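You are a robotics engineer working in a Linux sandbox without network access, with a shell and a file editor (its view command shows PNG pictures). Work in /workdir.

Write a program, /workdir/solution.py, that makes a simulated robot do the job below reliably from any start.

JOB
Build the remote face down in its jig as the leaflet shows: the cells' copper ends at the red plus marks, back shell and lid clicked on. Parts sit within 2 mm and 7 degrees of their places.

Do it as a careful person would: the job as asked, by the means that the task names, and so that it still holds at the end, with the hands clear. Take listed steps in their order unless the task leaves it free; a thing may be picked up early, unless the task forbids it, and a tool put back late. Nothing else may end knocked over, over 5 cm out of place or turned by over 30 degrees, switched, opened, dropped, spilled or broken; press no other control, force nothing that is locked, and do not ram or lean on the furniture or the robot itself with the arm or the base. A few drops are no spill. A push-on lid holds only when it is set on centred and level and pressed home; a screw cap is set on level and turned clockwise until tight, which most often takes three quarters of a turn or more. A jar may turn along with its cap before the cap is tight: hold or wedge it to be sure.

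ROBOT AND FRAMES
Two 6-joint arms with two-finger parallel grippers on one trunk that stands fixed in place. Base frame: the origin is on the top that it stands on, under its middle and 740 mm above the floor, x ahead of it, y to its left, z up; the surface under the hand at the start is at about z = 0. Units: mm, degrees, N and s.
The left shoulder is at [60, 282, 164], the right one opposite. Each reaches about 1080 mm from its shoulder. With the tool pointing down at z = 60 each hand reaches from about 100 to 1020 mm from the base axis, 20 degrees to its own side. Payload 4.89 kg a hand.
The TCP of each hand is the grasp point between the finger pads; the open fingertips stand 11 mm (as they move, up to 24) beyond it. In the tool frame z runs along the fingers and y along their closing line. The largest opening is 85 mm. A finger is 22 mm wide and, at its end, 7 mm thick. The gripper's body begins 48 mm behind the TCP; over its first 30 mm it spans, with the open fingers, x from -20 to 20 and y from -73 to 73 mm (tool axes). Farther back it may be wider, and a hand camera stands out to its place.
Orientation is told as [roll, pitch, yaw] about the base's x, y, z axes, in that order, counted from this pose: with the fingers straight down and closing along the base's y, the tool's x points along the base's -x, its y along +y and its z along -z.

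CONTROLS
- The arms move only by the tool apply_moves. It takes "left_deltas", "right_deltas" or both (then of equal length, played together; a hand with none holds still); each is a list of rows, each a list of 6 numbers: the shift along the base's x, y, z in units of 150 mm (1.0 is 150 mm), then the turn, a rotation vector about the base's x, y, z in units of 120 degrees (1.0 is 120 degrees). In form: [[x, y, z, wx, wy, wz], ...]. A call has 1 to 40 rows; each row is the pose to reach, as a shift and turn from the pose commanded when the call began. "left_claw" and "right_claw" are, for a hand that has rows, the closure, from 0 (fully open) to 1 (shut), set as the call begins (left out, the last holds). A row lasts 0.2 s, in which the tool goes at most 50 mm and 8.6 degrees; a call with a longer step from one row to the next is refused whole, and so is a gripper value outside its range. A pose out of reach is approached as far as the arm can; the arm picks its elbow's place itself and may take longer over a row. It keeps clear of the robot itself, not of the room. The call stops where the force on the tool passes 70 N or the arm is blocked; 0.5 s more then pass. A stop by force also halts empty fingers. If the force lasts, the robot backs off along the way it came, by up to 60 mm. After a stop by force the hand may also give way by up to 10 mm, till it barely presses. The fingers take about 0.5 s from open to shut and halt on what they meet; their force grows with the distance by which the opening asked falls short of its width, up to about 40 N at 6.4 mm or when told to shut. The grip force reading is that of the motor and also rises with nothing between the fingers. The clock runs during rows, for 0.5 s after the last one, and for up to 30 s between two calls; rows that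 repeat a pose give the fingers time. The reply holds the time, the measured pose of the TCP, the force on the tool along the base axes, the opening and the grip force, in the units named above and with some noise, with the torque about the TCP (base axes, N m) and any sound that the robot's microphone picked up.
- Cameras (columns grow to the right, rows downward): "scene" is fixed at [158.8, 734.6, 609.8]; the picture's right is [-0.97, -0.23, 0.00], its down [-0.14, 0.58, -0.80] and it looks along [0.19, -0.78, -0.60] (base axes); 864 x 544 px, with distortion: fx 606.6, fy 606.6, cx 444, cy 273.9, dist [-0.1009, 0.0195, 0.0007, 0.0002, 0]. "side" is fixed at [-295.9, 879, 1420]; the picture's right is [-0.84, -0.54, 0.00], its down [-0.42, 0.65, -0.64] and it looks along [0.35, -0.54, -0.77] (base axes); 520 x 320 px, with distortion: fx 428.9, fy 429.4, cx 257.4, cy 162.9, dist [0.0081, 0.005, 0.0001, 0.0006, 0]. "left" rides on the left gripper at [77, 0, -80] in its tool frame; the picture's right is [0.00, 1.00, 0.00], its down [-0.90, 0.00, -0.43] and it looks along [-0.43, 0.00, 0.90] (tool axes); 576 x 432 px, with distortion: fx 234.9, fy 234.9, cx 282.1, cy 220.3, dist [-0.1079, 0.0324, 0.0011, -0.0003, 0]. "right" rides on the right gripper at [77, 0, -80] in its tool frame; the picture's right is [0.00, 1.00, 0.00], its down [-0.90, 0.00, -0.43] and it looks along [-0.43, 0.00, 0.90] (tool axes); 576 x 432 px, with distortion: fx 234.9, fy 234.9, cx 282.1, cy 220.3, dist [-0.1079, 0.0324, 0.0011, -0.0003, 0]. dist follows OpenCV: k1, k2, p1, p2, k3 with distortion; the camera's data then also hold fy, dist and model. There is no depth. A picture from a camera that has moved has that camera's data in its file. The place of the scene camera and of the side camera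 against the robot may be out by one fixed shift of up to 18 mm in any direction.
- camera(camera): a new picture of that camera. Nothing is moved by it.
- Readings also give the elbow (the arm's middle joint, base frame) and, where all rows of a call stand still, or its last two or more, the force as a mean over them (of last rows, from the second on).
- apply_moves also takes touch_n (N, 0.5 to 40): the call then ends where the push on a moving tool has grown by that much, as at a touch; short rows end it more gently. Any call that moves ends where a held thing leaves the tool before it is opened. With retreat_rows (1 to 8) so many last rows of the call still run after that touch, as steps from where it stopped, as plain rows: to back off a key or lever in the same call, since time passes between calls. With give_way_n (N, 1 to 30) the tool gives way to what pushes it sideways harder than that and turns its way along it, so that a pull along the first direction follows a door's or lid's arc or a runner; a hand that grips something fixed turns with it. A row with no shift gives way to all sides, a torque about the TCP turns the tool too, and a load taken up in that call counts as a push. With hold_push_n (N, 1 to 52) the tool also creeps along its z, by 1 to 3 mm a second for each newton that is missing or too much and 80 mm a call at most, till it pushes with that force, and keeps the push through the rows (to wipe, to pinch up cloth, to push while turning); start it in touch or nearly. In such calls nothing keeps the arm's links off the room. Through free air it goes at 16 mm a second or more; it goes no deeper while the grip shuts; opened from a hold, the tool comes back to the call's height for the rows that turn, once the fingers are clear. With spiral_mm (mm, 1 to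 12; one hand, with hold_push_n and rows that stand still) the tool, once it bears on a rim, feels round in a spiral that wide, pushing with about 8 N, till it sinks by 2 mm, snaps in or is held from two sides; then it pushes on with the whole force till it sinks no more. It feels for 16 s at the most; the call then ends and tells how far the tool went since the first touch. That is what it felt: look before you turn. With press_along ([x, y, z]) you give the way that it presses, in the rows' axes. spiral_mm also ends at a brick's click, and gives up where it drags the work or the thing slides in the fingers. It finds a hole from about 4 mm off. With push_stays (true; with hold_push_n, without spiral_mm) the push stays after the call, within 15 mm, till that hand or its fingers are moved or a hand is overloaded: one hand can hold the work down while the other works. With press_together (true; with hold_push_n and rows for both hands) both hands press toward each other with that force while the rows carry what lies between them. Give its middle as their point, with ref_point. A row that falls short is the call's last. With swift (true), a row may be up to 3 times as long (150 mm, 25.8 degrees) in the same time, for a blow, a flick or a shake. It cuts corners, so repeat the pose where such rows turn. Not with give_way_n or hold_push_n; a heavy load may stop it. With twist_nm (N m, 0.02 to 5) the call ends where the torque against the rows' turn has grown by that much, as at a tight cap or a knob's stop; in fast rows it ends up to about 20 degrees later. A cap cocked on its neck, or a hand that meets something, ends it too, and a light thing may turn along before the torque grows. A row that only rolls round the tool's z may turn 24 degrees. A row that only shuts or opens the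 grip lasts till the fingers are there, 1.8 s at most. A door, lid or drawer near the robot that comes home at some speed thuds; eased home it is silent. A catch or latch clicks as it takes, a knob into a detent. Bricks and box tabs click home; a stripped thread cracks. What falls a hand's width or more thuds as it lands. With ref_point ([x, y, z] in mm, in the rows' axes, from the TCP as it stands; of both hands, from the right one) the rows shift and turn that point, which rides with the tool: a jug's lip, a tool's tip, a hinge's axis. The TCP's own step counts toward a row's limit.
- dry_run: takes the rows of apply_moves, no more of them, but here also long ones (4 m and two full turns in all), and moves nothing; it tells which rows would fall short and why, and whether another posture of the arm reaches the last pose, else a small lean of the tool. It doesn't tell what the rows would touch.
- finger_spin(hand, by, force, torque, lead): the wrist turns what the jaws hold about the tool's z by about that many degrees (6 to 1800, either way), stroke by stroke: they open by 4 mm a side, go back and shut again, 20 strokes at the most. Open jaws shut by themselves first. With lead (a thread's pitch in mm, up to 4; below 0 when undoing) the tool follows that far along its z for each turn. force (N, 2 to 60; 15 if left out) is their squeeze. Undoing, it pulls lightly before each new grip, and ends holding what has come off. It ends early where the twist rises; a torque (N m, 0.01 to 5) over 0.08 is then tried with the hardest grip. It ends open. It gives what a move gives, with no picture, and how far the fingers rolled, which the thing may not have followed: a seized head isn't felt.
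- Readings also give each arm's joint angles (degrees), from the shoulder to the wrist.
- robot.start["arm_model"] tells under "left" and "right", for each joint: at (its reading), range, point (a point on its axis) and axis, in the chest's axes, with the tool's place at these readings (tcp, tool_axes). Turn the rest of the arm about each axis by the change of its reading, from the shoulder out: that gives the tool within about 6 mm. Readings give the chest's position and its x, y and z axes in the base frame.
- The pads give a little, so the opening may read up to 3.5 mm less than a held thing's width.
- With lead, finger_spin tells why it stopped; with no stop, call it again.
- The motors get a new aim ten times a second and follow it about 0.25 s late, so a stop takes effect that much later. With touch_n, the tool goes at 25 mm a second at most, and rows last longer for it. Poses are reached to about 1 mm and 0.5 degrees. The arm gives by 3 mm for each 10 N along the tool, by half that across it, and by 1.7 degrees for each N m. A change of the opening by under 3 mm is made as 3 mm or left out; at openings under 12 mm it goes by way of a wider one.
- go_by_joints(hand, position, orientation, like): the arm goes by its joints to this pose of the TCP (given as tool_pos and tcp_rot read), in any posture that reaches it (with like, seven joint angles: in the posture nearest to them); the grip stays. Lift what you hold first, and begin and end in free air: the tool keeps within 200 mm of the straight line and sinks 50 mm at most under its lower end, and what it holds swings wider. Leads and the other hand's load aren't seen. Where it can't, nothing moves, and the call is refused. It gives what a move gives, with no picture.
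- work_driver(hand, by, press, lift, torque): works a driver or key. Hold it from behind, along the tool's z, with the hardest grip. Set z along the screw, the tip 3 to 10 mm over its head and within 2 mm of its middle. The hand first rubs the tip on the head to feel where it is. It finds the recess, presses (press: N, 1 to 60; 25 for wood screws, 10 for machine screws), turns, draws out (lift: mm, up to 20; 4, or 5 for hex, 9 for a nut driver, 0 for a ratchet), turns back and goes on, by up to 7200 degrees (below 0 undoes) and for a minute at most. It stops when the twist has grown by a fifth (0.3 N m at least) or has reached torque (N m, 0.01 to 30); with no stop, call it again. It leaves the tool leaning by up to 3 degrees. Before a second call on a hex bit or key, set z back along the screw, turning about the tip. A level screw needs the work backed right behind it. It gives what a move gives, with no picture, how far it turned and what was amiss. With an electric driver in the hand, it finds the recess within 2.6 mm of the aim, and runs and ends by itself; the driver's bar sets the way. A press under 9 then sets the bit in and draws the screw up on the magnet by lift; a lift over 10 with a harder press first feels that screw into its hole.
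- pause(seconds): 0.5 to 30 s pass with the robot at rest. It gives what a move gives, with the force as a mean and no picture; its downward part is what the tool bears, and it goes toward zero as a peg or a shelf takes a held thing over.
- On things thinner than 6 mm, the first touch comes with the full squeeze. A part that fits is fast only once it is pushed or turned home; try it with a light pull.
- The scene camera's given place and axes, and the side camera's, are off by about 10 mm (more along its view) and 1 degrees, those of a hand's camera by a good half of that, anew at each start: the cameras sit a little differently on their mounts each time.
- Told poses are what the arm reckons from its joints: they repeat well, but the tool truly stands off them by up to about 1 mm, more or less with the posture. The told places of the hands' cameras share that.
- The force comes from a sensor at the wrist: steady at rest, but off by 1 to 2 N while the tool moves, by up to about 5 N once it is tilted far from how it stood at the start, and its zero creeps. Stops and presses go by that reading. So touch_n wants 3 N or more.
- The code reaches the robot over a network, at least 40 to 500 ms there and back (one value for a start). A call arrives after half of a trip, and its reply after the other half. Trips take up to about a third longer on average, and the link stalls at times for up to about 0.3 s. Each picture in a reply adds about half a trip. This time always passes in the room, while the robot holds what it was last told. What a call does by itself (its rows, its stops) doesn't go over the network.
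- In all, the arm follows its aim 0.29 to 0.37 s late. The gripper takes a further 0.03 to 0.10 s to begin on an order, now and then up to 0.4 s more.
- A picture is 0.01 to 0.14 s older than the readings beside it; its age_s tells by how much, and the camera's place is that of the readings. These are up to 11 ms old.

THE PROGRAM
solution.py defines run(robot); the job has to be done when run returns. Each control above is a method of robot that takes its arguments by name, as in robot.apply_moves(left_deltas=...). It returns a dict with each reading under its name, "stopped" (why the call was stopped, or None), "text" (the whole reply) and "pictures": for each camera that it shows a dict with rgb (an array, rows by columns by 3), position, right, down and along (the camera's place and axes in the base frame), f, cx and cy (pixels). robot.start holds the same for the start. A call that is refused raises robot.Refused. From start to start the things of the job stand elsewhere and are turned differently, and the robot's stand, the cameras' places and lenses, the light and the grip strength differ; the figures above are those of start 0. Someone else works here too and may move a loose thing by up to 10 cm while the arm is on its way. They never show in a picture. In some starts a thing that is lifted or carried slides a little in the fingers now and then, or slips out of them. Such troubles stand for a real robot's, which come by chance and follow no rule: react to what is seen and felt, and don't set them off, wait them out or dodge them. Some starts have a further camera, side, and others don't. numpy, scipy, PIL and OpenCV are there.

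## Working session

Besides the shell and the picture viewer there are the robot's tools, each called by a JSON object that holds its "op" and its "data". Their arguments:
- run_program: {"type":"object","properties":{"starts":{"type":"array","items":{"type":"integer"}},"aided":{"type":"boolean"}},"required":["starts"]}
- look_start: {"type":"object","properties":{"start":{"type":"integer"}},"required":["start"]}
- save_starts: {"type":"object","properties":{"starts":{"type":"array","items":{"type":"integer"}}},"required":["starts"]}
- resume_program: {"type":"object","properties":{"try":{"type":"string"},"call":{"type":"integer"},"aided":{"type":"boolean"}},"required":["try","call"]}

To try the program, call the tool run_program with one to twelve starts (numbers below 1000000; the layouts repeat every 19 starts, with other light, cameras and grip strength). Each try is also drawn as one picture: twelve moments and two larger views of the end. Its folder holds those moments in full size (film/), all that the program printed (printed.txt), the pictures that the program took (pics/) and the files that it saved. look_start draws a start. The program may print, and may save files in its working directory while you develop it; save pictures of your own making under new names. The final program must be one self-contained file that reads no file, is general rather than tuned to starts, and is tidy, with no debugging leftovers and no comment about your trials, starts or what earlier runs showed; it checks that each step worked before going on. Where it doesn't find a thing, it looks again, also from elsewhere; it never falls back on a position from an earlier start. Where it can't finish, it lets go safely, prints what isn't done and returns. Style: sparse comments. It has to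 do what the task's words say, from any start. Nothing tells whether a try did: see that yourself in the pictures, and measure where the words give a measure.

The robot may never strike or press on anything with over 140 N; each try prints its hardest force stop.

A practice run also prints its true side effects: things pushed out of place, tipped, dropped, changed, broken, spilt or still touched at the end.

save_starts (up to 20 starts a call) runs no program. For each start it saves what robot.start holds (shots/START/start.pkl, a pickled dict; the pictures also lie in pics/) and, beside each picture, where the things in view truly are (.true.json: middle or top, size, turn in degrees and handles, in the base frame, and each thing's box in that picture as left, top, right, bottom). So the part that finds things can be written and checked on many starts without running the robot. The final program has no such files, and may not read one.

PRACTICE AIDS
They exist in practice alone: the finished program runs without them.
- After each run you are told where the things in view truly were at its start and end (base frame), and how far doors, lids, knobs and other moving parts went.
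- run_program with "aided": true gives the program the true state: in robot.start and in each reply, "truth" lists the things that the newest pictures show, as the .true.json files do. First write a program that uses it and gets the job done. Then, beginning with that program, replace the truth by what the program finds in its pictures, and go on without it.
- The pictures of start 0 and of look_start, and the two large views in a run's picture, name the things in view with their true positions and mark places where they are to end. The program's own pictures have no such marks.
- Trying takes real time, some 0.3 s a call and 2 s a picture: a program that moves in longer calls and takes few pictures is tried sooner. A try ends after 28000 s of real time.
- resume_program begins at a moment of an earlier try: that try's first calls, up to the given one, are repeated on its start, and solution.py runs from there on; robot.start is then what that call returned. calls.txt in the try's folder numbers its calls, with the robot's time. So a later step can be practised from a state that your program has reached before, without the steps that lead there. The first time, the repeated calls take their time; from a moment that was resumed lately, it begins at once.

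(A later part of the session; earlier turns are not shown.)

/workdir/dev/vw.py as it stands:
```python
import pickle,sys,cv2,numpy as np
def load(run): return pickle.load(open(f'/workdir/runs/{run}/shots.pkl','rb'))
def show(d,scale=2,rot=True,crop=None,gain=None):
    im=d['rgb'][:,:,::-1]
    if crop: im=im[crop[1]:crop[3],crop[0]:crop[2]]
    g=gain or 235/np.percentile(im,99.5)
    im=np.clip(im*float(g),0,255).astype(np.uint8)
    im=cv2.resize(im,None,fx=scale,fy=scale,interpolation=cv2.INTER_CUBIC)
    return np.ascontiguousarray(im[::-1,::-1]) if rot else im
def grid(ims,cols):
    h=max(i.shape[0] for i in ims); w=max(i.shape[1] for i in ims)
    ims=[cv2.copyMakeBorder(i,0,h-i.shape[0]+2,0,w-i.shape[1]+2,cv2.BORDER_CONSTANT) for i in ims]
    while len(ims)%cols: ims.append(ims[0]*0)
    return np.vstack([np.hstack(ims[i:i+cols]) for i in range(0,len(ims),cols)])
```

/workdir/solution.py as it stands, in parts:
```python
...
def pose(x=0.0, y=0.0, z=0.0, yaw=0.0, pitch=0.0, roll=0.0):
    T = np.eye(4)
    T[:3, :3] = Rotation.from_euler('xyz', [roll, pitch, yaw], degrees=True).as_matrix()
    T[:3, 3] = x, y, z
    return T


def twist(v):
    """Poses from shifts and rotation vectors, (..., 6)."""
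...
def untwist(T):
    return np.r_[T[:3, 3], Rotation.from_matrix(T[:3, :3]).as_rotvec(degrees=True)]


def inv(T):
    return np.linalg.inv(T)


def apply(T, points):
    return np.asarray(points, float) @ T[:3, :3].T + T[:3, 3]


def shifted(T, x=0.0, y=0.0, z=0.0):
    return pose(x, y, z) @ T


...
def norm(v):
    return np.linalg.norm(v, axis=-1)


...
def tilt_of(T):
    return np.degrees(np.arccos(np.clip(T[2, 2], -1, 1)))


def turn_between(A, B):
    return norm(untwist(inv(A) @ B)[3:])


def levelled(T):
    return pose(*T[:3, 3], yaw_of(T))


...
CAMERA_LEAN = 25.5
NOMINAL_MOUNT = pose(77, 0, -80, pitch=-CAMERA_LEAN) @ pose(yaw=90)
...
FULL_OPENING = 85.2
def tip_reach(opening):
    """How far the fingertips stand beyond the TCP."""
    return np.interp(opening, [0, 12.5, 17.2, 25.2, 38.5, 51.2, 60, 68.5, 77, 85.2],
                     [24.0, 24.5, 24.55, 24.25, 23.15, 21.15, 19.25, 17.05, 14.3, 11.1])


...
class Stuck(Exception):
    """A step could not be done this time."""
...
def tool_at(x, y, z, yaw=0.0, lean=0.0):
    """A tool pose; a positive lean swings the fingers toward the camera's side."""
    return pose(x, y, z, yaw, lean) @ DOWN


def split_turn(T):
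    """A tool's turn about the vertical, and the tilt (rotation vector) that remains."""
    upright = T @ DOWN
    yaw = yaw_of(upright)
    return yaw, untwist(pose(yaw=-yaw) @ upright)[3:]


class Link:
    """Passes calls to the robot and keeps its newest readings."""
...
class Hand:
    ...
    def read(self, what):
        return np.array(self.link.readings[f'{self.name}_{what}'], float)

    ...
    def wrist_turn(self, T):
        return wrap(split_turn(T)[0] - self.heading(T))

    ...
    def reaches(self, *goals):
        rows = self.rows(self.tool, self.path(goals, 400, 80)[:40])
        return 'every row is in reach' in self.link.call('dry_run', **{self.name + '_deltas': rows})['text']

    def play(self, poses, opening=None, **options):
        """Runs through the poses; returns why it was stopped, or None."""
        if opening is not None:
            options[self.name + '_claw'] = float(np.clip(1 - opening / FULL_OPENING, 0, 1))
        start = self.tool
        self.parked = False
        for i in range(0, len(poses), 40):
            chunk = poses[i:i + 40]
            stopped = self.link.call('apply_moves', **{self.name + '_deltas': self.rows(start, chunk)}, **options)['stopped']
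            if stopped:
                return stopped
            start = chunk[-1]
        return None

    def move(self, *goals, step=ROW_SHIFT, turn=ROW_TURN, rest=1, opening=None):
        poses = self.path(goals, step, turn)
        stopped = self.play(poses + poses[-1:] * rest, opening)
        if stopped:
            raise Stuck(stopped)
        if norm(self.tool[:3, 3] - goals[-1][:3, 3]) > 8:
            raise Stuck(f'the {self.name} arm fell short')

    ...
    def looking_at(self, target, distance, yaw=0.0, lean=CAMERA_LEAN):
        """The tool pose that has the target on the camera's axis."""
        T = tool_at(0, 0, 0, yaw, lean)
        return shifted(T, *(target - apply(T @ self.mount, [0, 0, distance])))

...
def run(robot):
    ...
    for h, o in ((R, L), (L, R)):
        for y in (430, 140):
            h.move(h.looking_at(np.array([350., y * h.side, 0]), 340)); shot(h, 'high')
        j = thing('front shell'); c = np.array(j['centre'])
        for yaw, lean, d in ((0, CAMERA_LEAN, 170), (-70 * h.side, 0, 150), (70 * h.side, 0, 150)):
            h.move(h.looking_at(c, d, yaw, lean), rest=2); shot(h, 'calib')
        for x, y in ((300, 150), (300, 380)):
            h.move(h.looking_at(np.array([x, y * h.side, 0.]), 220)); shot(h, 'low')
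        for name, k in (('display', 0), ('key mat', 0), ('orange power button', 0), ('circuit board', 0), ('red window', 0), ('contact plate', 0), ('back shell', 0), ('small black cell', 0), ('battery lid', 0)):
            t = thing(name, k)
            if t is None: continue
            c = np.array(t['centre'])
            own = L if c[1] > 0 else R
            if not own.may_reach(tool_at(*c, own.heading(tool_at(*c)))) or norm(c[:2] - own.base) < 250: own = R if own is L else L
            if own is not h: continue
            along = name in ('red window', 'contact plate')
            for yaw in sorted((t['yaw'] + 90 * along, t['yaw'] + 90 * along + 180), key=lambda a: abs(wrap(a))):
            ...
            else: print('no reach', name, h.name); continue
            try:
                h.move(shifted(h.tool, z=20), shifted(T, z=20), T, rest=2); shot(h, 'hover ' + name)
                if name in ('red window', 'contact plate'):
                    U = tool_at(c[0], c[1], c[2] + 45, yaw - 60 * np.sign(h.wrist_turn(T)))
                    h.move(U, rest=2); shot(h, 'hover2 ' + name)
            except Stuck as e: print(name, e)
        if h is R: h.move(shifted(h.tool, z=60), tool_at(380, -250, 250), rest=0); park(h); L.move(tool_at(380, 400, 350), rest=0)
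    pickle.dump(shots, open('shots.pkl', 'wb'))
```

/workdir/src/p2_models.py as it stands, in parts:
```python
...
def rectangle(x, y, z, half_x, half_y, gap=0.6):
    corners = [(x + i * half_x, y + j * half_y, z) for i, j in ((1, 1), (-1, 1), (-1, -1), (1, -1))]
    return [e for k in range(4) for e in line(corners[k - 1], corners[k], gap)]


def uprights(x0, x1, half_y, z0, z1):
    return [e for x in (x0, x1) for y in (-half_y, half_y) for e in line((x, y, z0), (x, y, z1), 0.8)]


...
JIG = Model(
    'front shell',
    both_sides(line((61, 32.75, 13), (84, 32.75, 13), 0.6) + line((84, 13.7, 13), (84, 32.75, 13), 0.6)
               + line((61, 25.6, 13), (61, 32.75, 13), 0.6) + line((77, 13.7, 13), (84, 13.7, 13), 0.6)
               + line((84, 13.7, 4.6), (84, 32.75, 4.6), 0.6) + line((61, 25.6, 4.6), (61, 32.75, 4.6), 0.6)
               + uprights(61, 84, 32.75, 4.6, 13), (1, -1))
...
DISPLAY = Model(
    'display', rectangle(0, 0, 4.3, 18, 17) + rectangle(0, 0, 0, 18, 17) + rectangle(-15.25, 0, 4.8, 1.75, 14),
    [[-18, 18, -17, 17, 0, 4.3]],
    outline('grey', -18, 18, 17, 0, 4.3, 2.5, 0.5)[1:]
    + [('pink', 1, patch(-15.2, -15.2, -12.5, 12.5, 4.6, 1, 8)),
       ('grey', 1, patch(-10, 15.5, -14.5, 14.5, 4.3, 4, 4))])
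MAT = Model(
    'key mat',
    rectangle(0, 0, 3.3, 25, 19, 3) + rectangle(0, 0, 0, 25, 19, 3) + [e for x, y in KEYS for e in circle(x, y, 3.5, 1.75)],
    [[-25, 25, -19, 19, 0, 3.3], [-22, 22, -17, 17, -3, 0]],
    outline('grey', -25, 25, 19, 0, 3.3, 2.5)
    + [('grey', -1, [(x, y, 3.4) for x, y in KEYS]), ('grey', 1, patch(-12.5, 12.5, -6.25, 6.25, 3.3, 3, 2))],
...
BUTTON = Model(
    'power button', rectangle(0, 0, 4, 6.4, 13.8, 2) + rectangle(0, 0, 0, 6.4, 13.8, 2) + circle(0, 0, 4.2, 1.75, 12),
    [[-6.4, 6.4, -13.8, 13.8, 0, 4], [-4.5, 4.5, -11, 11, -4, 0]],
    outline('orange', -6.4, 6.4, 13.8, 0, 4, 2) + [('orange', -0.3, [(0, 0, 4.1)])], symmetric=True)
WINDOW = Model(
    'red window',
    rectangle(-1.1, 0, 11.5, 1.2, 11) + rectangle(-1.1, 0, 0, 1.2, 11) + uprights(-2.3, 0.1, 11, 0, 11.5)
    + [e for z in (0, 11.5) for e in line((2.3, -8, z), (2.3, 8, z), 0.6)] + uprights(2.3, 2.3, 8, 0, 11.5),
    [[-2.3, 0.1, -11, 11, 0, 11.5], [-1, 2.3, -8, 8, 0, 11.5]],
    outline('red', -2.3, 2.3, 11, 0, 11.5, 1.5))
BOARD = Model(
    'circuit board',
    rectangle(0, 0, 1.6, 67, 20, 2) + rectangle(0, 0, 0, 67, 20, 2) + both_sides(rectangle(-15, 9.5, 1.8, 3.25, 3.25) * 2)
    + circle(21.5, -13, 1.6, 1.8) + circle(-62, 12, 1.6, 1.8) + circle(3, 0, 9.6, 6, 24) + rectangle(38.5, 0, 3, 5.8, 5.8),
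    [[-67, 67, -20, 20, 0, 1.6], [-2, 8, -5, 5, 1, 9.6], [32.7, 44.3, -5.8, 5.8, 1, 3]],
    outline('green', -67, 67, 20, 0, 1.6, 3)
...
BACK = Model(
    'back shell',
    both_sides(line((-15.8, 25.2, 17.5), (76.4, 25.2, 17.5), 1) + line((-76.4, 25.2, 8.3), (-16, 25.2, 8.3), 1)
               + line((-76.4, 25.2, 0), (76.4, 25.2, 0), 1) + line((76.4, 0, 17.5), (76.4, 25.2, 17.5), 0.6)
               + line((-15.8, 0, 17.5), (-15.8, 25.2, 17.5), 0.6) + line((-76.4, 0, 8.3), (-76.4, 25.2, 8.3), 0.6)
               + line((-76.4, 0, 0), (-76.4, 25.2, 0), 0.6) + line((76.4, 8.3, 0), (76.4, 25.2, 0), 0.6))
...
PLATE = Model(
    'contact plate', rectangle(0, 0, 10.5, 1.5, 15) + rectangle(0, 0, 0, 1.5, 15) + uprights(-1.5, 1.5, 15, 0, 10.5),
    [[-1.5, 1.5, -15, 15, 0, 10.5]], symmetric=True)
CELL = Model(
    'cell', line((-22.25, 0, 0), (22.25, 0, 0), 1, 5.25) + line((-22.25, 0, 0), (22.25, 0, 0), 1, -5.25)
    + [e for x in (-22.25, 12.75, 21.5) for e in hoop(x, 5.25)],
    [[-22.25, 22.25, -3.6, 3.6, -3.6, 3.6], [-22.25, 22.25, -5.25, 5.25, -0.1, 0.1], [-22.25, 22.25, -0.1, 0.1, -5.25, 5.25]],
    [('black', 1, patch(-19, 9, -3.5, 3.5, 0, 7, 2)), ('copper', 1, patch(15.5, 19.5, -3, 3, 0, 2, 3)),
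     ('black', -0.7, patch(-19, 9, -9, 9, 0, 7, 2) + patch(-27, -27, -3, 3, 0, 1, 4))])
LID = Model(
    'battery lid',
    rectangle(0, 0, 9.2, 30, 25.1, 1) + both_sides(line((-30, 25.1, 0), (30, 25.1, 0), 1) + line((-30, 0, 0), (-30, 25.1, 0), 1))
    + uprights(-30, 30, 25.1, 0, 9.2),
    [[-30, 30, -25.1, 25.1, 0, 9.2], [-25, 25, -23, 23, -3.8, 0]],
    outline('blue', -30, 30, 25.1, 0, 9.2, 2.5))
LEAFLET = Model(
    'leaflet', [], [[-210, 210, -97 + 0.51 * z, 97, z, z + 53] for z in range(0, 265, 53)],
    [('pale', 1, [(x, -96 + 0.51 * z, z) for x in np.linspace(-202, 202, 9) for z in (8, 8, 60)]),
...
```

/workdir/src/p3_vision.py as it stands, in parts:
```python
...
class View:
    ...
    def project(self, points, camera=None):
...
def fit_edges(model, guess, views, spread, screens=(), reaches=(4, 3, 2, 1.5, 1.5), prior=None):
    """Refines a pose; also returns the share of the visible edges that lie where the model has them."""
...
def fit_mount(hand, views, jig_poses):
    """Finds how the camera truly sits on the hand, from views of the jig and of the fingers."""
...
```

View /workdir/tmp/a.png

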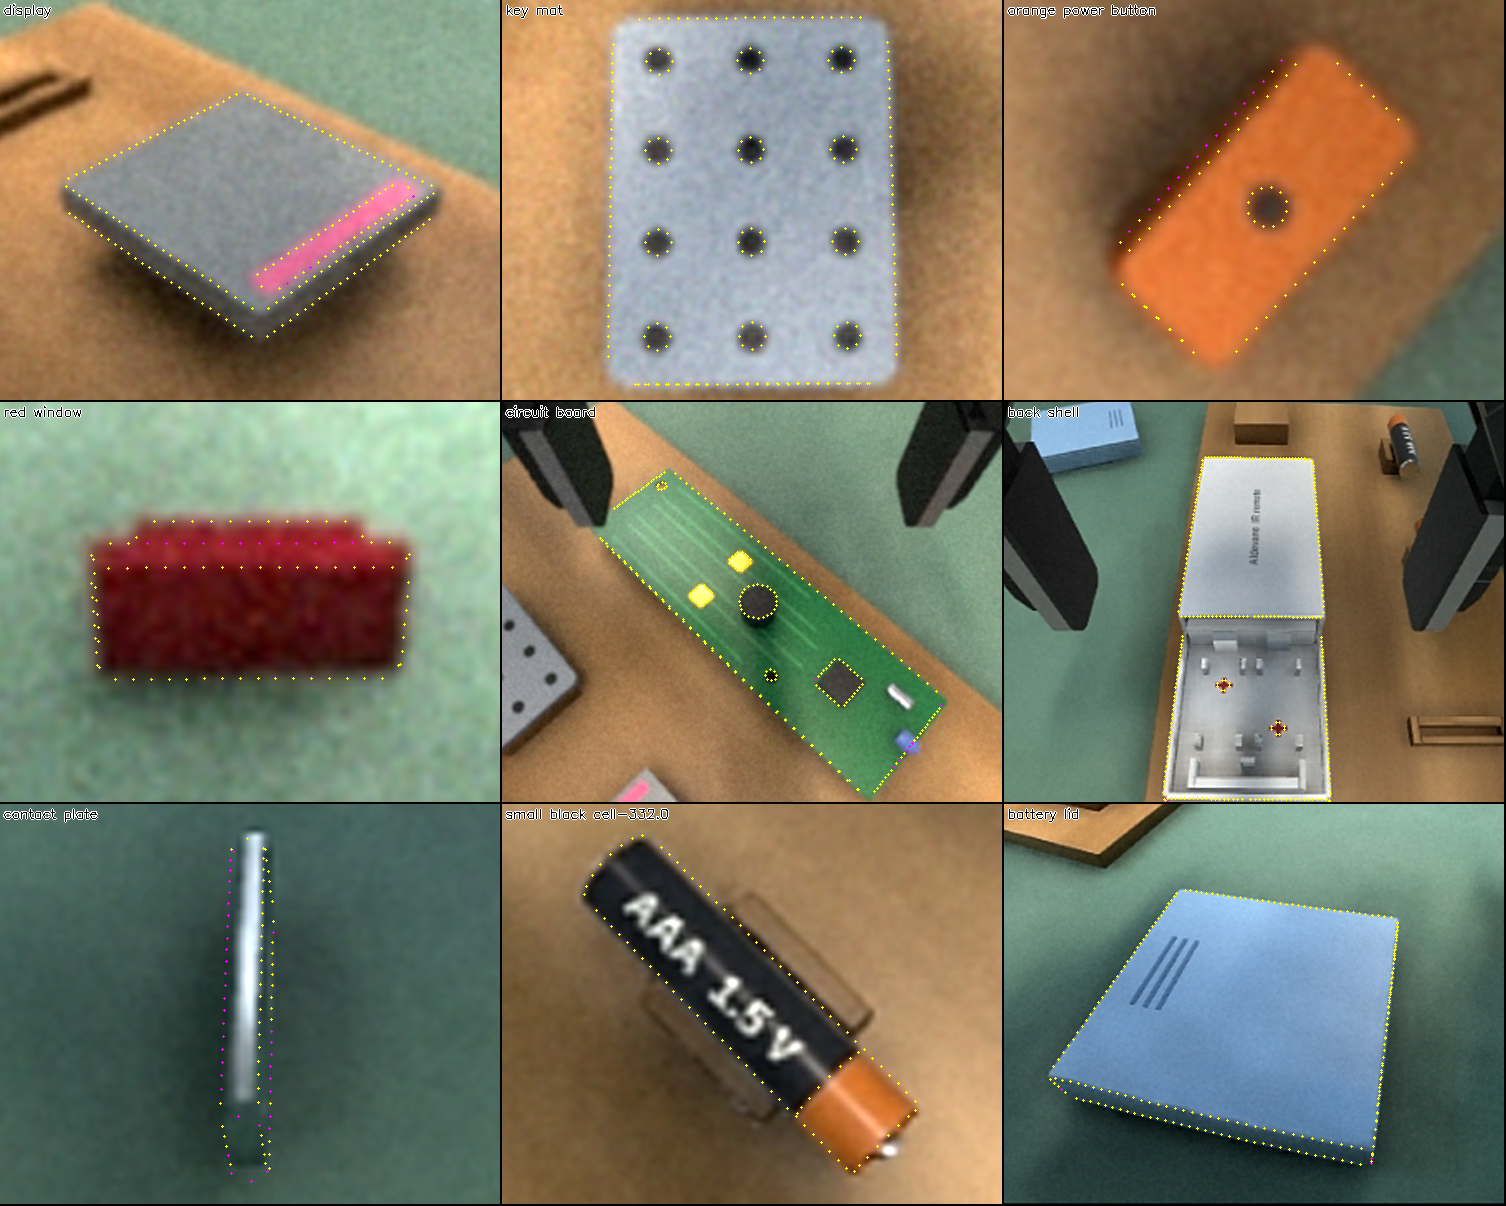

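```bash
cd /workdir && python - <<'E'
import re
s=open('src/p2_models.py').read()
s=s.replace("""'contact plate', rectangle(0, 0, 10.5, 1.5, 15) + rectangle(0, 0, 0, 1.5, 15) + uprights(-1.5, 1.5, 15, 0, 10.5),""","""'contact plate', rectangle(0, 0, 10.5, 1.0, 14.7) + rectangle(0, 0, 0, 1.5, 15),""")
s=s.replace("for x in (-22.25, 12.75, 21.5)","for x in (-22.25, 12.0, 21.0)")
open('src/p2_models.py','w').write(s)
E
cat > src/p5_task.py <<'E'


# ---------------------------------------------------------------- the job

def note(*words):
    pass


class Grip:
    """Where the fingertips take a part: along x, at a height, closing along y (yaw 0) or x (yaw 90)."""

    def __init__(self, x, tip_z, yaw, width, squeeze=7.0):
        self.x, self.tip_z, self.yaw, self.width, self.squeeze = x, tip_z, yaw, width, squeeze

    def tool(self, flip=0):
        return tool_at(self.x, 0, self.tip_z + tip_reach(self.width), self.yaw + flip)


class Step:
    """A part's place in the jig, the height at which it meets its guides, and how it is pressed home."""

    def __init__(self, model, seat, grip, entry, let_go, press):
        self.model, self.seat, self.grip = model, seat, grip
        self.entry, self.let_go, self.press = entry, let_go, press


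STEPS = [
    Step(DISPLAY, pose(45, 0, 11), Grip(0, 2.3, 0, 34, 3), 3.0, 3.1, 5),
    Step(BUTTON, pose(9, 0, 11), Grip(-4, 1.0, 0, 27.6, 3), 4.0, 0.0, 5),
    Step(MAT, pose(-31.2, 0, 11), Grip(0, 1.2, 0, 38, 3), 3.0, 4.2, 5),
    Step(WINDOW, pose(74, 0, 11), Grip(0, 6.0, 90, 4.6), 5.0, 0.0, 5),
    Step(BOARD, pose(-1, 0, 16.1), Grip(3, 3.2, 0, 12), 3.9, 0.0, 5),
    Step(BACK, pose(0, 0, 16), Grip(5, 5.0, 0, 50.4), 6.5, 0.0, 40),
    Step(PLATE, pose(-68.05, 0, 21), Grip(0, 6.2, 90, 3), 5.7, 0.0, 8),
    Step(CELL, pose(-44, 9.5, 26.25), Grip(0, -1.7, 0, 10.5), 9.5, 0.0, 8),
    Step(CELL, pose(-44, -9.5, 26.25, 180), Grip(0, -1.7, 0, 10.5), 9.5, 2.8, 8),
    Step(LID, pose(-46.4, 0, 24.3), Grip(0, 3.0, 0, 50.2), 4.0, 0.0, 40),
]


class Job:
    def __init__(self, robot):
        self.link = Link(robot)
        self.room = Room()
        self.left, self.right = (Hand(self.link, self.room, name) for name in ('left', 'right'))
        self.left.other, self.right.other = self.right, self.left
        self.hand = None
        self.jig = {}
        self.placed = []

    def use(self, hand):
        if hand is not self.hand:
            hand.other.travel(hand.other.rest, FULL_OPENING)
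            self.hand = hand

    def look(self, tag):
        return self.hand.look()

    def survey(self):
        for hand in (self.left, self.right):
            hand.move(shifted(hand.tool, z=max(0.0, 340 - hand.tool[2, 3])), 40)
            hand.move(tool_at(380, 250 * hand.side, 340), 40)
        for hand in (self.left, self.right):
            self.use(hand)
            hand.travel(hand.looking_at(np.array([320, 260 * hand.side, 0]), 350))
            self.see_room(self.look('high'))
            self.calibrate(self.find(JIG))
            for y in (80, 330):
                hand.travel(hand.looking_at(np.array([310, y * hand.side, 0]), 230))
                self.look('low')

    def calibrate(self, jig):
        hand, views = self.hand, []
        for yaw, lean, distance in ((0, CAMERA_LEAN, 175), (-70, 0, 165), (70, 0, 165)):
            hand.travel(hand.looking_at(jig[:3, 3], distance, yaw, lean))
            views.append(self.look('calib'))
        self.jig[hand], quality = fit_mount(hand, views, [self.jig_in(view, jig) for view in views])
        note('calib', hand.name, self.jig[hand], quality, untwist(inv(NOMINAL_MOUNT) @ hand.mount))

    def choose(self, step, T):
        """A hand, its pose on the part and the way round that the part goes in."""
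        options = []
        for hand in (self.hand, self.hand.other):
            for flip in (0, 180):
                for turn in (0, 180)[:1 + step.model.symmetric]:
                    grip, seat = step.grip.tool(flip), step.seat @ pose(yaw=turn)
                    take, put = T @ grip, self.jig[hand] @ seat @ grip
                    room = min(hand.clearance(shifted(U, z=z), step.grip.width + 14, hand.other.rest) for U in (take, put) for z in (0, 40))
                    if room > 0:
                        cost = (200 * (hand is not self.hand) + 20 * max(0, 15 - room) + 2 * turn_between(T, self.jig[hand] @ seat) * step.model.symmetric
                                + abs(hand.wrist_turn(take)) + abs(hand.wrist_turn(put)))
                        options.append((cost, len(options), hand, grip, seat, take, put))
        for _, _, hand, grip, seat, take, put in sorted(options):
            self.use(hand)
            if hand.reaches(shifted(take, z=40), take, shifted(take, z=40), shifted(put, z=40), put):
                return grip, seat
        raise Stuck('no hand reaches it')

    def pick(self, step, T):
        model, width = step.model, step.grip.width
        grip, seat = self.choose(step, T)
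        hand = self.hand
        above = hand.raised(T @ grip)
        asides = [pose(*above[:3, 3]) @ pose(yaw=a) @ pose(*-above[:3, 3]) @ above for a in (70, -70, 40, -40, 0)]
        aside = next(U for U in asides if hand.clearance(U, FULL_OPENING) > 3 or U is asides[-1])
        hand.travel(aside, FULL_OPENING)
        views = [self.look('aside')]
        now = self.near(model, T, views)
        if norm(now[:3, 3] - T[:3, 3]) > 10:
            note('moved', now)
            return self.pick(step, now)
        T, _ = fit_edges(model, now, views, [3, 3, 1, 2, 2, 5])
        hover = model.high[2] - step.grip.tip_z + 9
        hand.travel(shifted(T @ grip, z=hover), width + 16)
        views.append(self.look('hover'))
        T, quality = fit_edges(model, T, views, [3, 3, 2, 2, 2, 5])
        note('part', T, quality)
        if tilt_of(T) < 3 or model is CELL:
            T = levelled(T)
        hand.settle(shifted(T @ grip, z=hover - 5))
        if hand.feel(T @ grip, 5):
            note('touched on the way down', hand.tool[2, 3] - (T @ grip)[2, 3])
        hand.grip(max(0.0, width - step.grip.squeeze))
        held = inv(hand.tool) @ T
        note('grip', hand.opening, hand.read('finger_force'), hand.read('ft_force'))
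        self.look('gripped')
        hand.load = model, held
        hand.move(hand.raised(hand.tool), 8)
        self.watch_load(self.look('lifted'))
        return seat

    def watch_load(self, view):
        model, held = self.hand.load
        to_part = abs(held[:3, :3].T)
        spread = np.r_[to_part @ [1, 0.5, 0.5], to_part @ [0.7, 2, 1.5]]
        T, quality = fit_edges(model, view.tool @ held, [view], spread)
        self.hand.load = model, inv(view.tool) @ T
        note('held', untwist(inv(held) @ self.hand.load[1]), quality, self.hand.opening)

    def see_jig(self, views):
        hand = self.hand
        screens = [(s.model, self.jig[hand] @ s.seat) for s in self.placed]
        if hand.load:
            screens.append((hand.load[0], hand.tool @ hand.load[1]))
        model, at = next(((s.model, s.seat) for s in self.placed if s.model is BACK), (JIG, pose()))
        T, quality = fit_edges(model, self.jig[hand] @ at, views, [0.7, 0.7, 0.3, 0.1, 0.1, 0.3],
                               [s for s in screens if s[0] is not model], (3, 2, 1.5))
        note('jig', untwist(inv(self.jig[hand]) @ T @ inv(at)), quality)
        return T @ inv(at)

    def put(self, step, seat):
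        hand, model = self.hand, step.model

        def tool(jig, height):
            return shifted(jig @ seat, z=height) @ inv(hand.load[1])
        hand.travel(tool(self.jig[hand], max(step.entry, step.let_go) + 6))
        view = self.look('over')
        self.watch_load(view)
        jig = self.see_jig([view])
        hand.settle(tool(jig, max(step.entry, step.let_go) + 2))
        touched = hand.feel(tool(jig, step.let_go - 0.7 * (step.let_go == 0)), 5, 1.5)
        note('down', touched, untwist(inv(jig @ seat) @ hand.tool @ hand.load[1]), hand.read('ft_force'))
        self.look('down')
        hand.grip(step.grip.width + 3.5)
        hand.load = None
        hand.move(shifted(hand.tool, z=12), 5)
        self.inspect(step, seat, 'released')
        top = apply(jig @ seat, [step.grip.x, 0, model.high[2]])
        yaw = split_turn(hand.tool)[0]
        hand.move(tool_at(*top + [0, 0, tip_reach(0) + 8], yaw), opening=0)
        touched = hand.feel(tool_at(*top + [0, 0, tip_reach(0) - 3 - 0.4 * step.press], yaw), step.press, 2)
        note('press', touched, hand.tool[2, 3] - tip_reach(0) - top[2], hand.read('ft_force'))
        hand.move(shifted(hand.tool, z=10))
        self.inspect(step, seat, 'pressed')

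    def inspect(self, step, seat, tag):
        hand = self.hand
        hand.move(hand.raised(hand.tool), opening=FULL_OPENING)
        view = self.look(tag)
        screens = [(s.model, self.jig[hand] @ s.seat) for s in self.placed] + [(JIG, self.jig[hand])]
        T, quality = fit_edges(step.model, self.jig[hand] @ seat, [view], [1, 1, 1, 2, 2, 2], screens)
        note(tag, untwist(inv(self.jig[hand] @ seat) @ T), quality)

    def run(self):
        self.survey()
        for step in STEPS:
            note('==', step.model.name)
            self.put(step, self.pick(step, self.find(step.model)))
            self.placed.append(step)
        self.hand.travel(self.hand.rest)


def run(robot):
    Job(robot).run()
E
cat > dev/aid.py <<'E'


# ======== DEV ========
import pickle, traceback
np.set_printoptions(precision=2, suppress=True, linewidth=170)
LOG = open('log.txt', 'a', buffering=1)
def fmt(w):
    if isinstance(w, np.ndarray) and w.shape == (4, 4):
        e = Rotation.from_matrix(w[:3, :3]).as_euler('xyz', degrees=True)
        return f'<{w[0,3]:.1f} {w[1,3]:.1f} {w[2,3]:.1f} r{e[0]:.1f} p{e[1]:.1f} y{e[2]:.1f}>'
    if isinstance(w, float): return f'{w:.2f}'
    return str(w)
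def note(*w): print(f'[{NOW[0]}]', *map(fmt, w), file=LOG)
NOW = [0]
_call = Link.call
def call(self, control, **a):
    r = _call(self, control, **a); NOW[0] += 1
    if r.get('stopped') and 'touch_n' not in a: note('STOP', r['stopped'])
    for k in r:
        if 'sound' in k and r[k]: note('SOUND', k, r[k])
    if control == 'apply_moves' and 'touch_n' in a and r.get('stopped') and not hasattr(self, 'told'):
        self.told = 1; note(list(r), r['text'])
    return r
Link.call = call
TRUE = {'front shell': 'front shell', 'display': 'display', 'key mat': 'key mat', 'power button': 'orange power button', 'red window': 'red window', 'circuit board': 'circuit board',
        'back shell': 'back shell', 'contact plate': 'contact plate', 'cell': 'small black cell', 'battery lid': 'battery lid', 'leaflet': 'leaflet'}
class Aided(Job):
    def __init__(s, robot):
        super().__init__(robot); s.shots = []; s.known = {}; s.learn()
    def learn(s):
        new = {}
        for t in s.link.readings['truth']: new.setdefault(t['name'], []).append(t)
        for k, v in new.items():
            if 'cell' in k and len(v) < 2: v = v + [t for t in s.known.get(k, []) if norm(np.array(t['centre']) - v[0]['centre']) > 5 and not s.hand.load]
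            s.known[k] = v
    def look(s, tag):
        v = s.hand.look(); s.learn()
        s.shots.append(dict(picture=v.picture, name=s.hand.name, tool=v.tool, opening=v.opening, tag=tag, truth=s.link.readings['truth'], call=NOW[0], step=len(s.placed),
                            load=s.hand.load and s.hand.load[1]))
        return v
    def poses(s, model):
        return [pose(*t['centre'], t['yaw']) @ pose(*-model.middle) for t in s.known[TRUE[model.name]]]
    def find(s, model):
        if model is JIG: t = s.known['front shell'][0]; return pose(*t['centre'][:2], 0, t['yaw'])
        return max(s.poses(model), key=lambda T: norm(T[:2, 3] - s.jig[s.hand][:2, 3]))
    def near(s, model, T, views):
        return min(s.poses(model), key=lambda U: norm(U[:2, 3] - T[:2, 3]))
    def see_room(s, view):
        j = s.find(JIG); t = s.known['leaflet'][0]
        s.room.right, s.room.front, s.room.leaflet = j[1, 3] - 610, j[0, 3] + 472, pose(*t['centre'][:2], 0, t['yaw'])
    def jig_in(s, view, jig):
        best = []
        rng = np.random.default_rng(0)
        b = view.rgb + 10; navy = np.clip((np.log(b[..., 2] / b[..., 0]) - .3) * 3, 0, 1) * np.clip((np.log(b[..., 2] / b[..., 1]) - .1) * 5, 0, 1)
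        x = np.zeros(6)
        for sp in (10, 7, 4, 2, 1, .5):
            X = x + rng.normal(size=(1500, 6)) * sp * np.array([1, 1, 1, .1, .1, .15]); X[0] = x; T = jig @ twist(X); sc = 0
            for c, w, P in JIG.probes[:2]:
                q = view.project(np.einsum('kij,nj->kni', T[:, :3, :3], P[0]) + T[:, None, :3, 3]).astype(np.float32)
                sc = sc + w * cv2.remap(cv2.GaussianBlur(navy, (0, 0), 2 + sp * .3), q[..., 0], q[..., 1], cv2.INTER_LINEAR).mean(1)
            x = X[sc.argmax()]
        T, q = fit_edges(JIG, jig @ twist(x), [view], [5, 5, 5, 2, 2, 2], reaches=(6, 5, 4, 3, 2, 1.5)); note('jig_in', T, q)
        return T
def run(robot):
    job = Aided(robot)
    try: job.run()
    except Exception: traceback.print_exc(file=LOG); print(traceback.format_exc()[-300:])
    pickle.dump(dict(shots=job.shots, mounts={h.name: h.mount for h in (job.left, job.right)}, jig={h.name: T for h, T in job.jig.items()}), open('shots.pkl', 'wb'))
E
cat > build.sh <<'E'
#!/bin/bash
# usage: build.sh [dev file]
cd /workdir; cat src/p[1-5]_*.py $1 > solution.py; python -m py_compile solution.py
E
chmod +x build.sh; ./build.sh dev/aid.py
cat > dev/t8.py <<'E'
from dv import *
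exec(open('../src/p5_task.py').read())
import json,glob,time
for k in range(19):
    st=pickle.load(open(f'../shots/{k}/start.pkl','rb'))
    class R: start=st
    job=Job(R); D={}
    for f in glob.glob(f'../shots/{k}/pics/*.true.json'):
        for x in json.load(open(f))['things']: D[(x['name'],tuple(x['centre']))]=x
    g=lambda n:[x for (a,_),x in D.items() if n in a]
    j=g('front shell')[0]['centre']; l=g('leaflet')[0]; J=pose(*j[:2],0,-90)
    out=[]
    for h in (job.left,job.right):
        T=h.looking_at(np.array([320,260*h.side,0]),350); out.append(round(h.clearance(T,85,h.other.rest)))
        out.append(round(h.clearance(h.rest,85,h.other.rest)))
    job.room.right,job.room.front,job.room.leaflet=j[1]-610,j[0]+472,pose(*l['centre'][:2],0,l['yaw'])
    for h in (job.left,job.right):
        out.append([round(max(-99,h.clearance(h.looking_at(J[:3,3],d,yaw,lean),85,h.other.rest))) for yaw,lean,d in ((0,CAMERA_LEAN,175),(-70,0,165),(70,0,165))]+[round(max(-99,h.clearance(h.looking_at(np.array([310,y*h.side,0]),230),85,h.other.rest))) for y in (80,330)])
    s=''
    for step,n in zip(STEPS,('display','button','mat','window','circuit','back','plate','cell',None,'lid')):
        for t in g(n) if n else ():
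            T=pose(*t['centre'],t['yaw'])@pose(*-step.model.middle)
            r=[max(min(h.clearance(U@step.grip.tool(f),step.grip.width+14,h.other.rest) for U in (T,J@step.seat)) for f in (0,180)) for h in (job.left,job.right)]
            if max(r)<25: s+=f' {n}:{max(-99,r[0]):.0f}/{max(-99,r[1]):.0f}'
    print(k,out,s)
E
cd dev; time python t8.py
```

```text
Traceback (most recent call last):
  File "/workdir/dev/t8.py", line 11, in <module>
    j=g('front shell')[0]['centre']; l=g('leaflet')[0]; J=pose(*j[:2],0,-90)
      ~~~~~~~~~~~~~~~~^^^
IndexError: list index out of range

real	0m0.655s
user	0m0.719s
sys	0m0.090s
```

```bash
cd /workdir/dev; sed -i "s/    j=g('front shell')/    if not g('front shell'): print(k,'no jig in view'); continue\n    j=g('front shell')/" t8.py; python t8.py
```

```text
0 no jig in view
1 [20, 215, 20, 50, [97, 130, 133, 100, 147], [115, 130, 133, 116, 145]] 
2 no jig in view
3 [20, 215, 20, 50, [105, 123, 117, 108, 160], [73, 73, 73, 73, 45]]  button:-99/7
4 [20, 215, 20, 50, [136, 160, 161, 133, 160], [142, 160, 161, 140, 145]]  back:-6/-6
5 [20, 215, 20, 50, [95, 108, 111, 89, 60], [73, 73, 73, 73, 45]] 
6 no jig in view
7 [20, 215, 20, 50, [146, 167, 168, 141, 213], [148, 167, 168, 146, 145]] 
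8 [20, 215, 20, 50, [153, 174, 173, 152, 249], [153, 173, 173, 149, 145]]  lid:17/17
9 [20, 215, 20, 50, [99, 119, 120, 97, 184], [104, 119, 120, 102, 111]] 
10 no jig in view
11 [20, 215, 20, 50, [117, 133, 134, 113, 154], [117, 123, 123, 115, 95]]  plate:17/17
12 [20, 215, 20, 50, [129, 148, 146, 139, 190], [129, 148, 146, 127, 135]] 
13 no jig in view
14 [20, 215, 20, 50, [97, 131, 134, 100, 118], [116, 131, 134, 117, 145]] 
15 [20, 215, 20, 50, [151, 182, 182, 113, 163], [161, 173, 173, 115, 136]]  button:-99/8 plate:15/15
16 [20, 215, 20, 50, [72, 83, 90, 52, 224], [72, 83, 90, 79, 143]] 
17 [20, 215, 20, 50, [142, 163, 165, 134, 230], [145, 163, 165, 144, 145]] 
18 [20, 215, 20, 50, [112, 128, 128, 64, 69], [112, 123, 123, 64, 95]] 
```

```bash
cd /workdir; sed -i "s/z, z + 53\] for z in range(0, 265, 53)/z, z + 15] for z in range(0, 265, 15)/" src/p2_models.py; ./build.sh dev/aid.py
```

```text
(no output)
```

{"op": "run_program", "data": {"starts": [0,7], "aided": true}}

```text
start 0: the program ran to its end; ended at 229 s after 143 calls; force stops 0; side effects: w remote window is still touched; picture: runs/009_start0/film.png
truly, at the start (base frame, mm): display middle [301.0, 211.0, 19.0], turned -56.0 degrees; key mat middle [258.0, 274.0, 20.0], turned -56.0 degrees; orange power button middle [221.0, 328.0, 21.0], turned -56.0 degrees; red window middle [440.0, 88.0, 6.0], turned -94.0 degrees; circuit board middle [345.0, 280.0, 22.0], turned -56.0 degrees; contact plate middle [140.0, -91.0, 5.0], turned 159.0 degrees; small black cell middle [216.0, -332.0, 19.0], turned -83.0 degrees; small black cell middle [226.0, -416.0, 19.0], turned -83.0 degrees; back shell middle [288.0, -298.0, 19.0], turned -83.0 degrees; battery lid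 middle [409.0, -425.0, 6.0], turned -156.0 degrees; leaflet middle [613.0, -26.0, 133.0], turned -86.0 degrees; left parts board middle [306.0, 265.0, 9.0], turned -56.0 degrees
truly, at the end (base frame, mm): display middle [301.0, 211.0, 19.0], turned -55.0 degrees; key mat middle [260.0, 275.0, 20.0], turned -55.0 degrees; orange power button middle [222.0, 329.0, 21.0], turned -56.0 degrees; red window middle [278.0, -119.0, 17.0], turned -89.0 degrees; circuit board middle [345.0, 280.0, 22.0], turned -56.0 degrees; contact plate middle [140.0, -91.0, 5.0], turned 159.0 degrees; small black cell middle [216.0, -332.0, 19.0], turned -83.0 degrees; small black cell middle [226.0, -416.0, 19.0], turned -83.0 degrees; back shell middle [288.0, -298.0, 19.0], turned -83.0 degrees; battery lid middle [409.0, -425.0, 6.0], turned -156.0 degrees; front shell middle [278.0, -45.0, 14.0], turned -90.0 degrees; right parts board middle [254.0, -348.0, 14.0], turned -83.0 degrees; leaflet middle [613.0, -26.0, 133.0], turned -86.0 degrees; left parts board middle [306.0, 265.0, 9.0], turned -56.0 degrees
reach(0) - 3 - 0.4 * step.press], yaw), step.press, 2)
  File "solution.py", line 659, in feel
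    raise Stuck(stopped)
<run_path>.Stuck: stopped in row 6 (right hand): the force on the tool changed by as much as was asked; the commanded pose now lies on the row's line, as far along as the tool got

start 7: the program ran to its end; ended at 136 s after 78 calls; force stops 0; side effects: w remote power is still touched; picture: runs/009_start7/film.png
truly, at the start (base frame, mm): display middle [263.0, 194.0, 19.0], turned -59.0 degrees; key mat middle [223.0, 260.0, 20.0], turned -59.0 degrees; orange power button middle [190.0, 316.0, 21.0], turned -59.0 degrees; red window middle [425.0, -105.0, 6.0], turned 105.0 degrees; circuit board middle [310.0, 260.0, 22.0], turned -59.0 degrees; contact plate middle [345.0, 40.0, 5.0], turned -156.0 degrees; small black cell middle [225.0, -342.0, 19.0], turned -95.0 degrees; small black cell middle [218.0, -427.0, 19.0], turned -95.0 degrees; back shell middle [302.0, -324.0, 19.0], turned -95.0 degrees; battery lid middle [502.0, -453.0, 6.0], turned 81.0 degrees; leaflet middle [614.0, -81.0, 133.0], turned -88.0 degrees; left parts board middle [271.0, 248.0, 9.0], turned -59.0 degrees; front shell middle [278.0, -45.0, 14.0], turned -90.0 degrees; right parts board middle [259.0, -365.0, 14.0], turned -95.0 degrees
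truly, at the end (base frame, mm): display middle [262.0, 194.0, 19.0], turned -59.0 degrees; key mat middle [223.0, 260.0, 20.0], turned -59.0 degrees; orange power button middle [278.0, -54.0, 12.0], turned -90.0 degrees; red window middle [425.0, -105.0, 6.0], turned 105.0 degrees; circuit board middle [310.0, 260.0, 22.0], turned -59.0 degrees; contact plate middle [345.0, 40.0, 5.0], turned -156.0 degrees; small black cell middle [218.0, -427.0, 19.0], turned -95.0 degrees; back shell middle [302.0, -324.0, 19.0], turned -95.0 degrees; battery lid middle [502.0, -453.0, 6.0], turned 81.0 degrees; front shell middle [278.0, -45.0, 14.0], turned -90.0 degrees; left parts board middle [271.0, 248.0, 9.0], turned -59.0 degrees; right parts board middle [259.0, -365.0, 14.0], turned -95.0 degrees; leaflet middle [614.0, -81.0, 133.0], turned -88.0 degrees
(jig, step.let_go - 0.7 * (step.let_go == 0)), 5, 1.5)
  File "solution.py", line 659, in feel
    raise Stuck(stopped)
<run_path>.Stuck: stopped in row 6 (right hand): the force on the tool changed by as much as was asked; the commanded pose now lies on the row's line, as far along as the tool got
```

```bash
cd /workdir; cut -c1-400 runs/009_start0/log.txt; head -30 runs/009_start7/log.txt | cut -c1-200
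```

```text
[13] jig_in <274.9 -45.6 -6.1 r-0.3 p0.1 y-90.0> 0.56
[13] jig_in <277.0 -45.2 -6.8 r-0.2 p0.2 y-90.0> 0.76
[13] jig_in <278.7 -44.9 -6.7 r-0.3 p-0.1 y-89.9> 0.79
[13] calib left <277.8 -44.7 -0.4 r-0.1 p0.0 y-90.1> 0.72 [ 1.09  2.46 -5.68 -0.06 -0.05  0.09]
[26] jig_in <275.8 -37.2 13.0 r0.0 p0.8 y-90.1> 0.71
[26] jig_in <283.0 -35.4 10.6 r0.7 p0.1 y-89.8> 0.91
[26] jig_in <268.4 -49.3 10.7 r-1.0 p0.3 y-89.7> 0.88
[26] calib right <278.2 -45.0 0.5 r-0.1 p-0.1 y-90.1> 0.84 [-5.33  2.53 12.32  0.09 -0.9  -0.07]
[30] == display
[35] part <301.6 210.8 17.9 r0.2 p-1.9 y-55.3> 0.70
[40] grip 31.20 0.3 [-0.8 -0.7  3.2]
[43] held [ 0.4  -0.09 -0.14  0.04 -2.49  0.42] 0.25 31.20
[45] held [ 1.06  0.58  0.5  -0.1   6.3   0.73] 0.35 31.20
[45] jig [-0.06  0.22 -0.    0.02  0.02  0.01] 0.88
[49] down False [ 0.15  0.03  2.38  0.13 -0.34 -0.03] [ 0.1 -0.7 -0.1]
[54] released [ 2.09  0.43  1.59  1.4   1.28 -1.06] 0.56
[56] press False -5.53 [0.1 0.1 0.8]
[59] pressed [ 2.08  0.7   0.96  0.47  4.17 -2.04] 0.59
[59] == power button
[64] part <220.9 328.5 20.8 r-0.6 p0.5 y-55.0> 0.78
[69] grip 24.80 1.2 [0.4 0.  4.5]
[72] held [ 0.85 -0.   -0.13  0.    0.22  0.02] 0.20 24.80
[74] held [-0.77  0.    0.19 -0.01 -0.45 -0.16] 0.40 24.80
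[74] jig [-0.09  0.39 -0.02 -0.03  0.03  0.03] 0.86
[78] down False [-0.14 -0.17 -0.27  0.08 -0.39  0.04] [-0.3  0.1  1. ]
[83] released [ 0.02 -0.69 -0.03  0.11 -0.16 -0.21] 0.30
[85] press False -3.88 [-0.7  0.1  0.3]
[88] pressed [ 0.26 -0.35 -0.11  0.03  0.09 -0.22] 0.31
[88] == key mat
[93] part <258.0 274.6 20.8 r0.2 p-0.4 y-55.6> 0.81
[98] grip 35.50 0.4 [0.8 1.4 2.2]
[101] held [-1.03 -0.36  0.    0.23 -1.36 -1.38] 0.14 35.20
[103] held [ 0.89 -0.41  0.18 -0.54  2.62 -1.  ] 0.26 35.20
[103] jig [ 0.    0.14 -0.01  0.   -0.01  0.08] 0.86
[107] down False [ 0.77 -0.1   4.45 -0.05 -0.15 -0.33] [ 0.2 -0.2 -0.5]
[112] released [-1.12 -0.96 -0.91  1.48 -3.49 -1.69] 0.23
[114] press False -3.64 [0.5 1.5 3.2]
[117] pressed [-1.01 -1.59 -0.65  0.49 -3.75 -0.03] 0.26
[117] == red window
[122] part <441.0 87.3 1.1 r0.4 p-0.7 y-93.8> 0.73
[127] grip 4.50 37.1 [-0.1  0.5  0.8]
[130] held [ 0.39 -0.24 -0.09  0.06  0.52 -0.39] 0.56 4.50
[132] held [ 0.02 -0.13 -0.   -0.1   0.28 -0.47] 0.68 4.50
[132] jig [ 0.15 -0.09  0.03  0.02  0.03  0.07] 0.89
[136] down False [ 0.34 -0.18 -0.01 -0.19  0.24 -0.02] [-0.7  0.5  2.7]
[141] released [ 0.05 -0.17 -0.06 -0.16  0.89  0.78] 0.70
[143] ['stopped', 'text', 'time', 'left_tool_pos', 'left_tcp_rot', 'left_ft_force', 'left_ft_torque', 'left_gripper_width', 'left_finger_force', 'left_joint angles', 'left_elbow', 'right_tool_pos', 'right_tcp_rot', 'right_ft_force', 'right_ft_torque', 'right_gripper_width', 'right_finger_force', 'right_joint angles', 'right_elbow', "right joints allow a turn about the tool's z of", 'chest position
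left_tool_pos: [52.5, 150.1, 700.4]
left_tcp_rot: [-0.1, -0.1, -61.8]
left_ft_force: [0.1, -0.2, 0.6]
left_ft_torque: [0.04, 0.03, 0.0]
left_gripper_width: 85.2
left_finger_force: 0.2
left_joint angles: [61.8, -4.5, 0.0, 29.7, 25.3, 89.9, 0.1]
left_elbow: [38.1, 446.0, 587.9]
right_tool_pos: [278.7, -118.8, 47.0]
right_tcp_rot: [-0.1, 0.1, 0.8]
right_ft_force: [0.1, 0.4, 1.2]
right_ft_torque: [-0.06, 0.01, 0.0]
right_gripper_width: 0.0
right_finger_force: 30.2
right_joint angles: [32.9, -0.7, 0.0, 140.6, 139.8, 90.0, 32.1]
right_elbow: [51.9, -417.2, 589.0]
right joints allow a turn about the tool's z of: [140.0, -200.0]
chest position: [-0.1, -0.1, 163.9]
chest axes: [[1.0, 0.0, 0.0], [0.0, 1.0, 0.0], [0.0, 0.0, 1.0]]
stopped in row 6 (right hand): the force on the tool changed by as much as was asked; the commanded pose now lies on the row's line, as far along as the tool got
Traceback (most recent call last):
  File "solution.py", line 931, in run
    try: job.run()
         ~~~~~~~^^
  File "solution.py", line 859, in run
    self.put(step, self.pick(step, self.find(step.model)))
    ~~~~~~~~^^^^^^^^^^^^^^^^^^^^^^^^^^^^^^^^^^^^^^^^^^^^^^
  File "solution.py", line 842, in put
    touched = hand.feel(tool_at(*top + [0, 0, tip_reach(0) - 3 - 0.4 * step.press], yaw), step.press, 2)
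  File "solution.py", line 659, in feel
    raise Stuck(stopped)
<run_path>.Stuck: stopped in row 6 (right hand): the force on the tool changed by as much as was asked; the commanded pose now lies on the row's line, as far along as the tool got
[13] jig_in <279.8 -43.5 -4.6 r-0.3 p0.2 y-89.9> 0.64
[13] jig_in <280.5 -47.5 -3.2 r-0.0 p0.2 y-89.8> 0.90
[13] jig_in <278.0 -41.1 -3.4 r-0.3 p-0.0 y-89.8> 0.88
[13] calib left <278.1 -44.8 -0.4 r-0.1 p-0.0 y-90.0> 0.83 [-0.71 -1.98 -4.17 -0.07 -0.21  0.09]
[26] jig_in <276.5 -42.7 -5.2 r-0.1 p-0.6 y-89.6> 0.68
[26] jig_in <280.8 -45.3 -5.4 r-0.8 p-0.3 y-90.0> 0.90
[26] jig_in <275.6 -43.0 -5.3 r0.3 p-0.4 y-89.8> 0.81
[26] calib right <277.8 -45.1 -0.1 r-0.1 p-0.1 y-89.8> 0.80 [-4.68  1.06 -5.16 -0.03  0.67  0.23]
[30] == display
[35] part <262.4 193.7 16.9 r-0.6 p-1.8 y-58.3> 0.68
[40] grip 31.20 0.2 [0.5 0.3 2.6]
[43] held [-0.14 -0.04 -0.01  0.11 -1.42  0.85] 0.28 31.20
[45] held [-0.74  0.17  0.43 -0.16  1.23  0.5 ] 0.28 31.20
[45] jig [-0.06  0.11 -0.16  0.01  0.    0.03] 0.82
[49] down False [-0.35  0.26  3.15 -0.08  0.29 -0.41] [-0.1  0.1 -0.1]
[54] released [ 1.82 -0.22  1.06  0.53  6.24  0.36] 0.57
[56] press False -5.50 [-0.1  0.1  0.5]
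[59] pressed [-0.21  0.72  0.11  1.36 -1.56  0.58] 0.38
[59] == power button
[64] part <189.6 316.0 20.0 r-1.2 p-0.2 y-57.9> 0.79
[69] grip 28.00 17.1 [ 0.2 -0.1  0.3]
[72] held [-0.32 -0.24 -0.02 -0.09  0.02 -0.87] 0.82 28.00
[74] held [ 0.09  0.05  0.05 -0.02  0.17  0.1 ] 0.86 28.00
[74] jig [-0.35  0.19 -0.03 -0.03 -0.02  0.04] 0.86
[78] ['stopped', 'text', 'time', 'left_tool_pos', 'left_tcp_rot', 'left_ft_force', 'left_ft_torque', 'left_gripper_width', 'left_finger_force', 'left_joint angles', 'left_elbow', 'right_tool_pos', 'ri
left_tool_pos: [52.2, 149.0, 700.2]
left_tcp_rot: [0.0, -0.1, -61.8]
left_ft_force: [0.7, -0.2, -0.3]
left_ft_torque: [0.0, 0.09, 0.02]
left_gripper_width: 85.2
```

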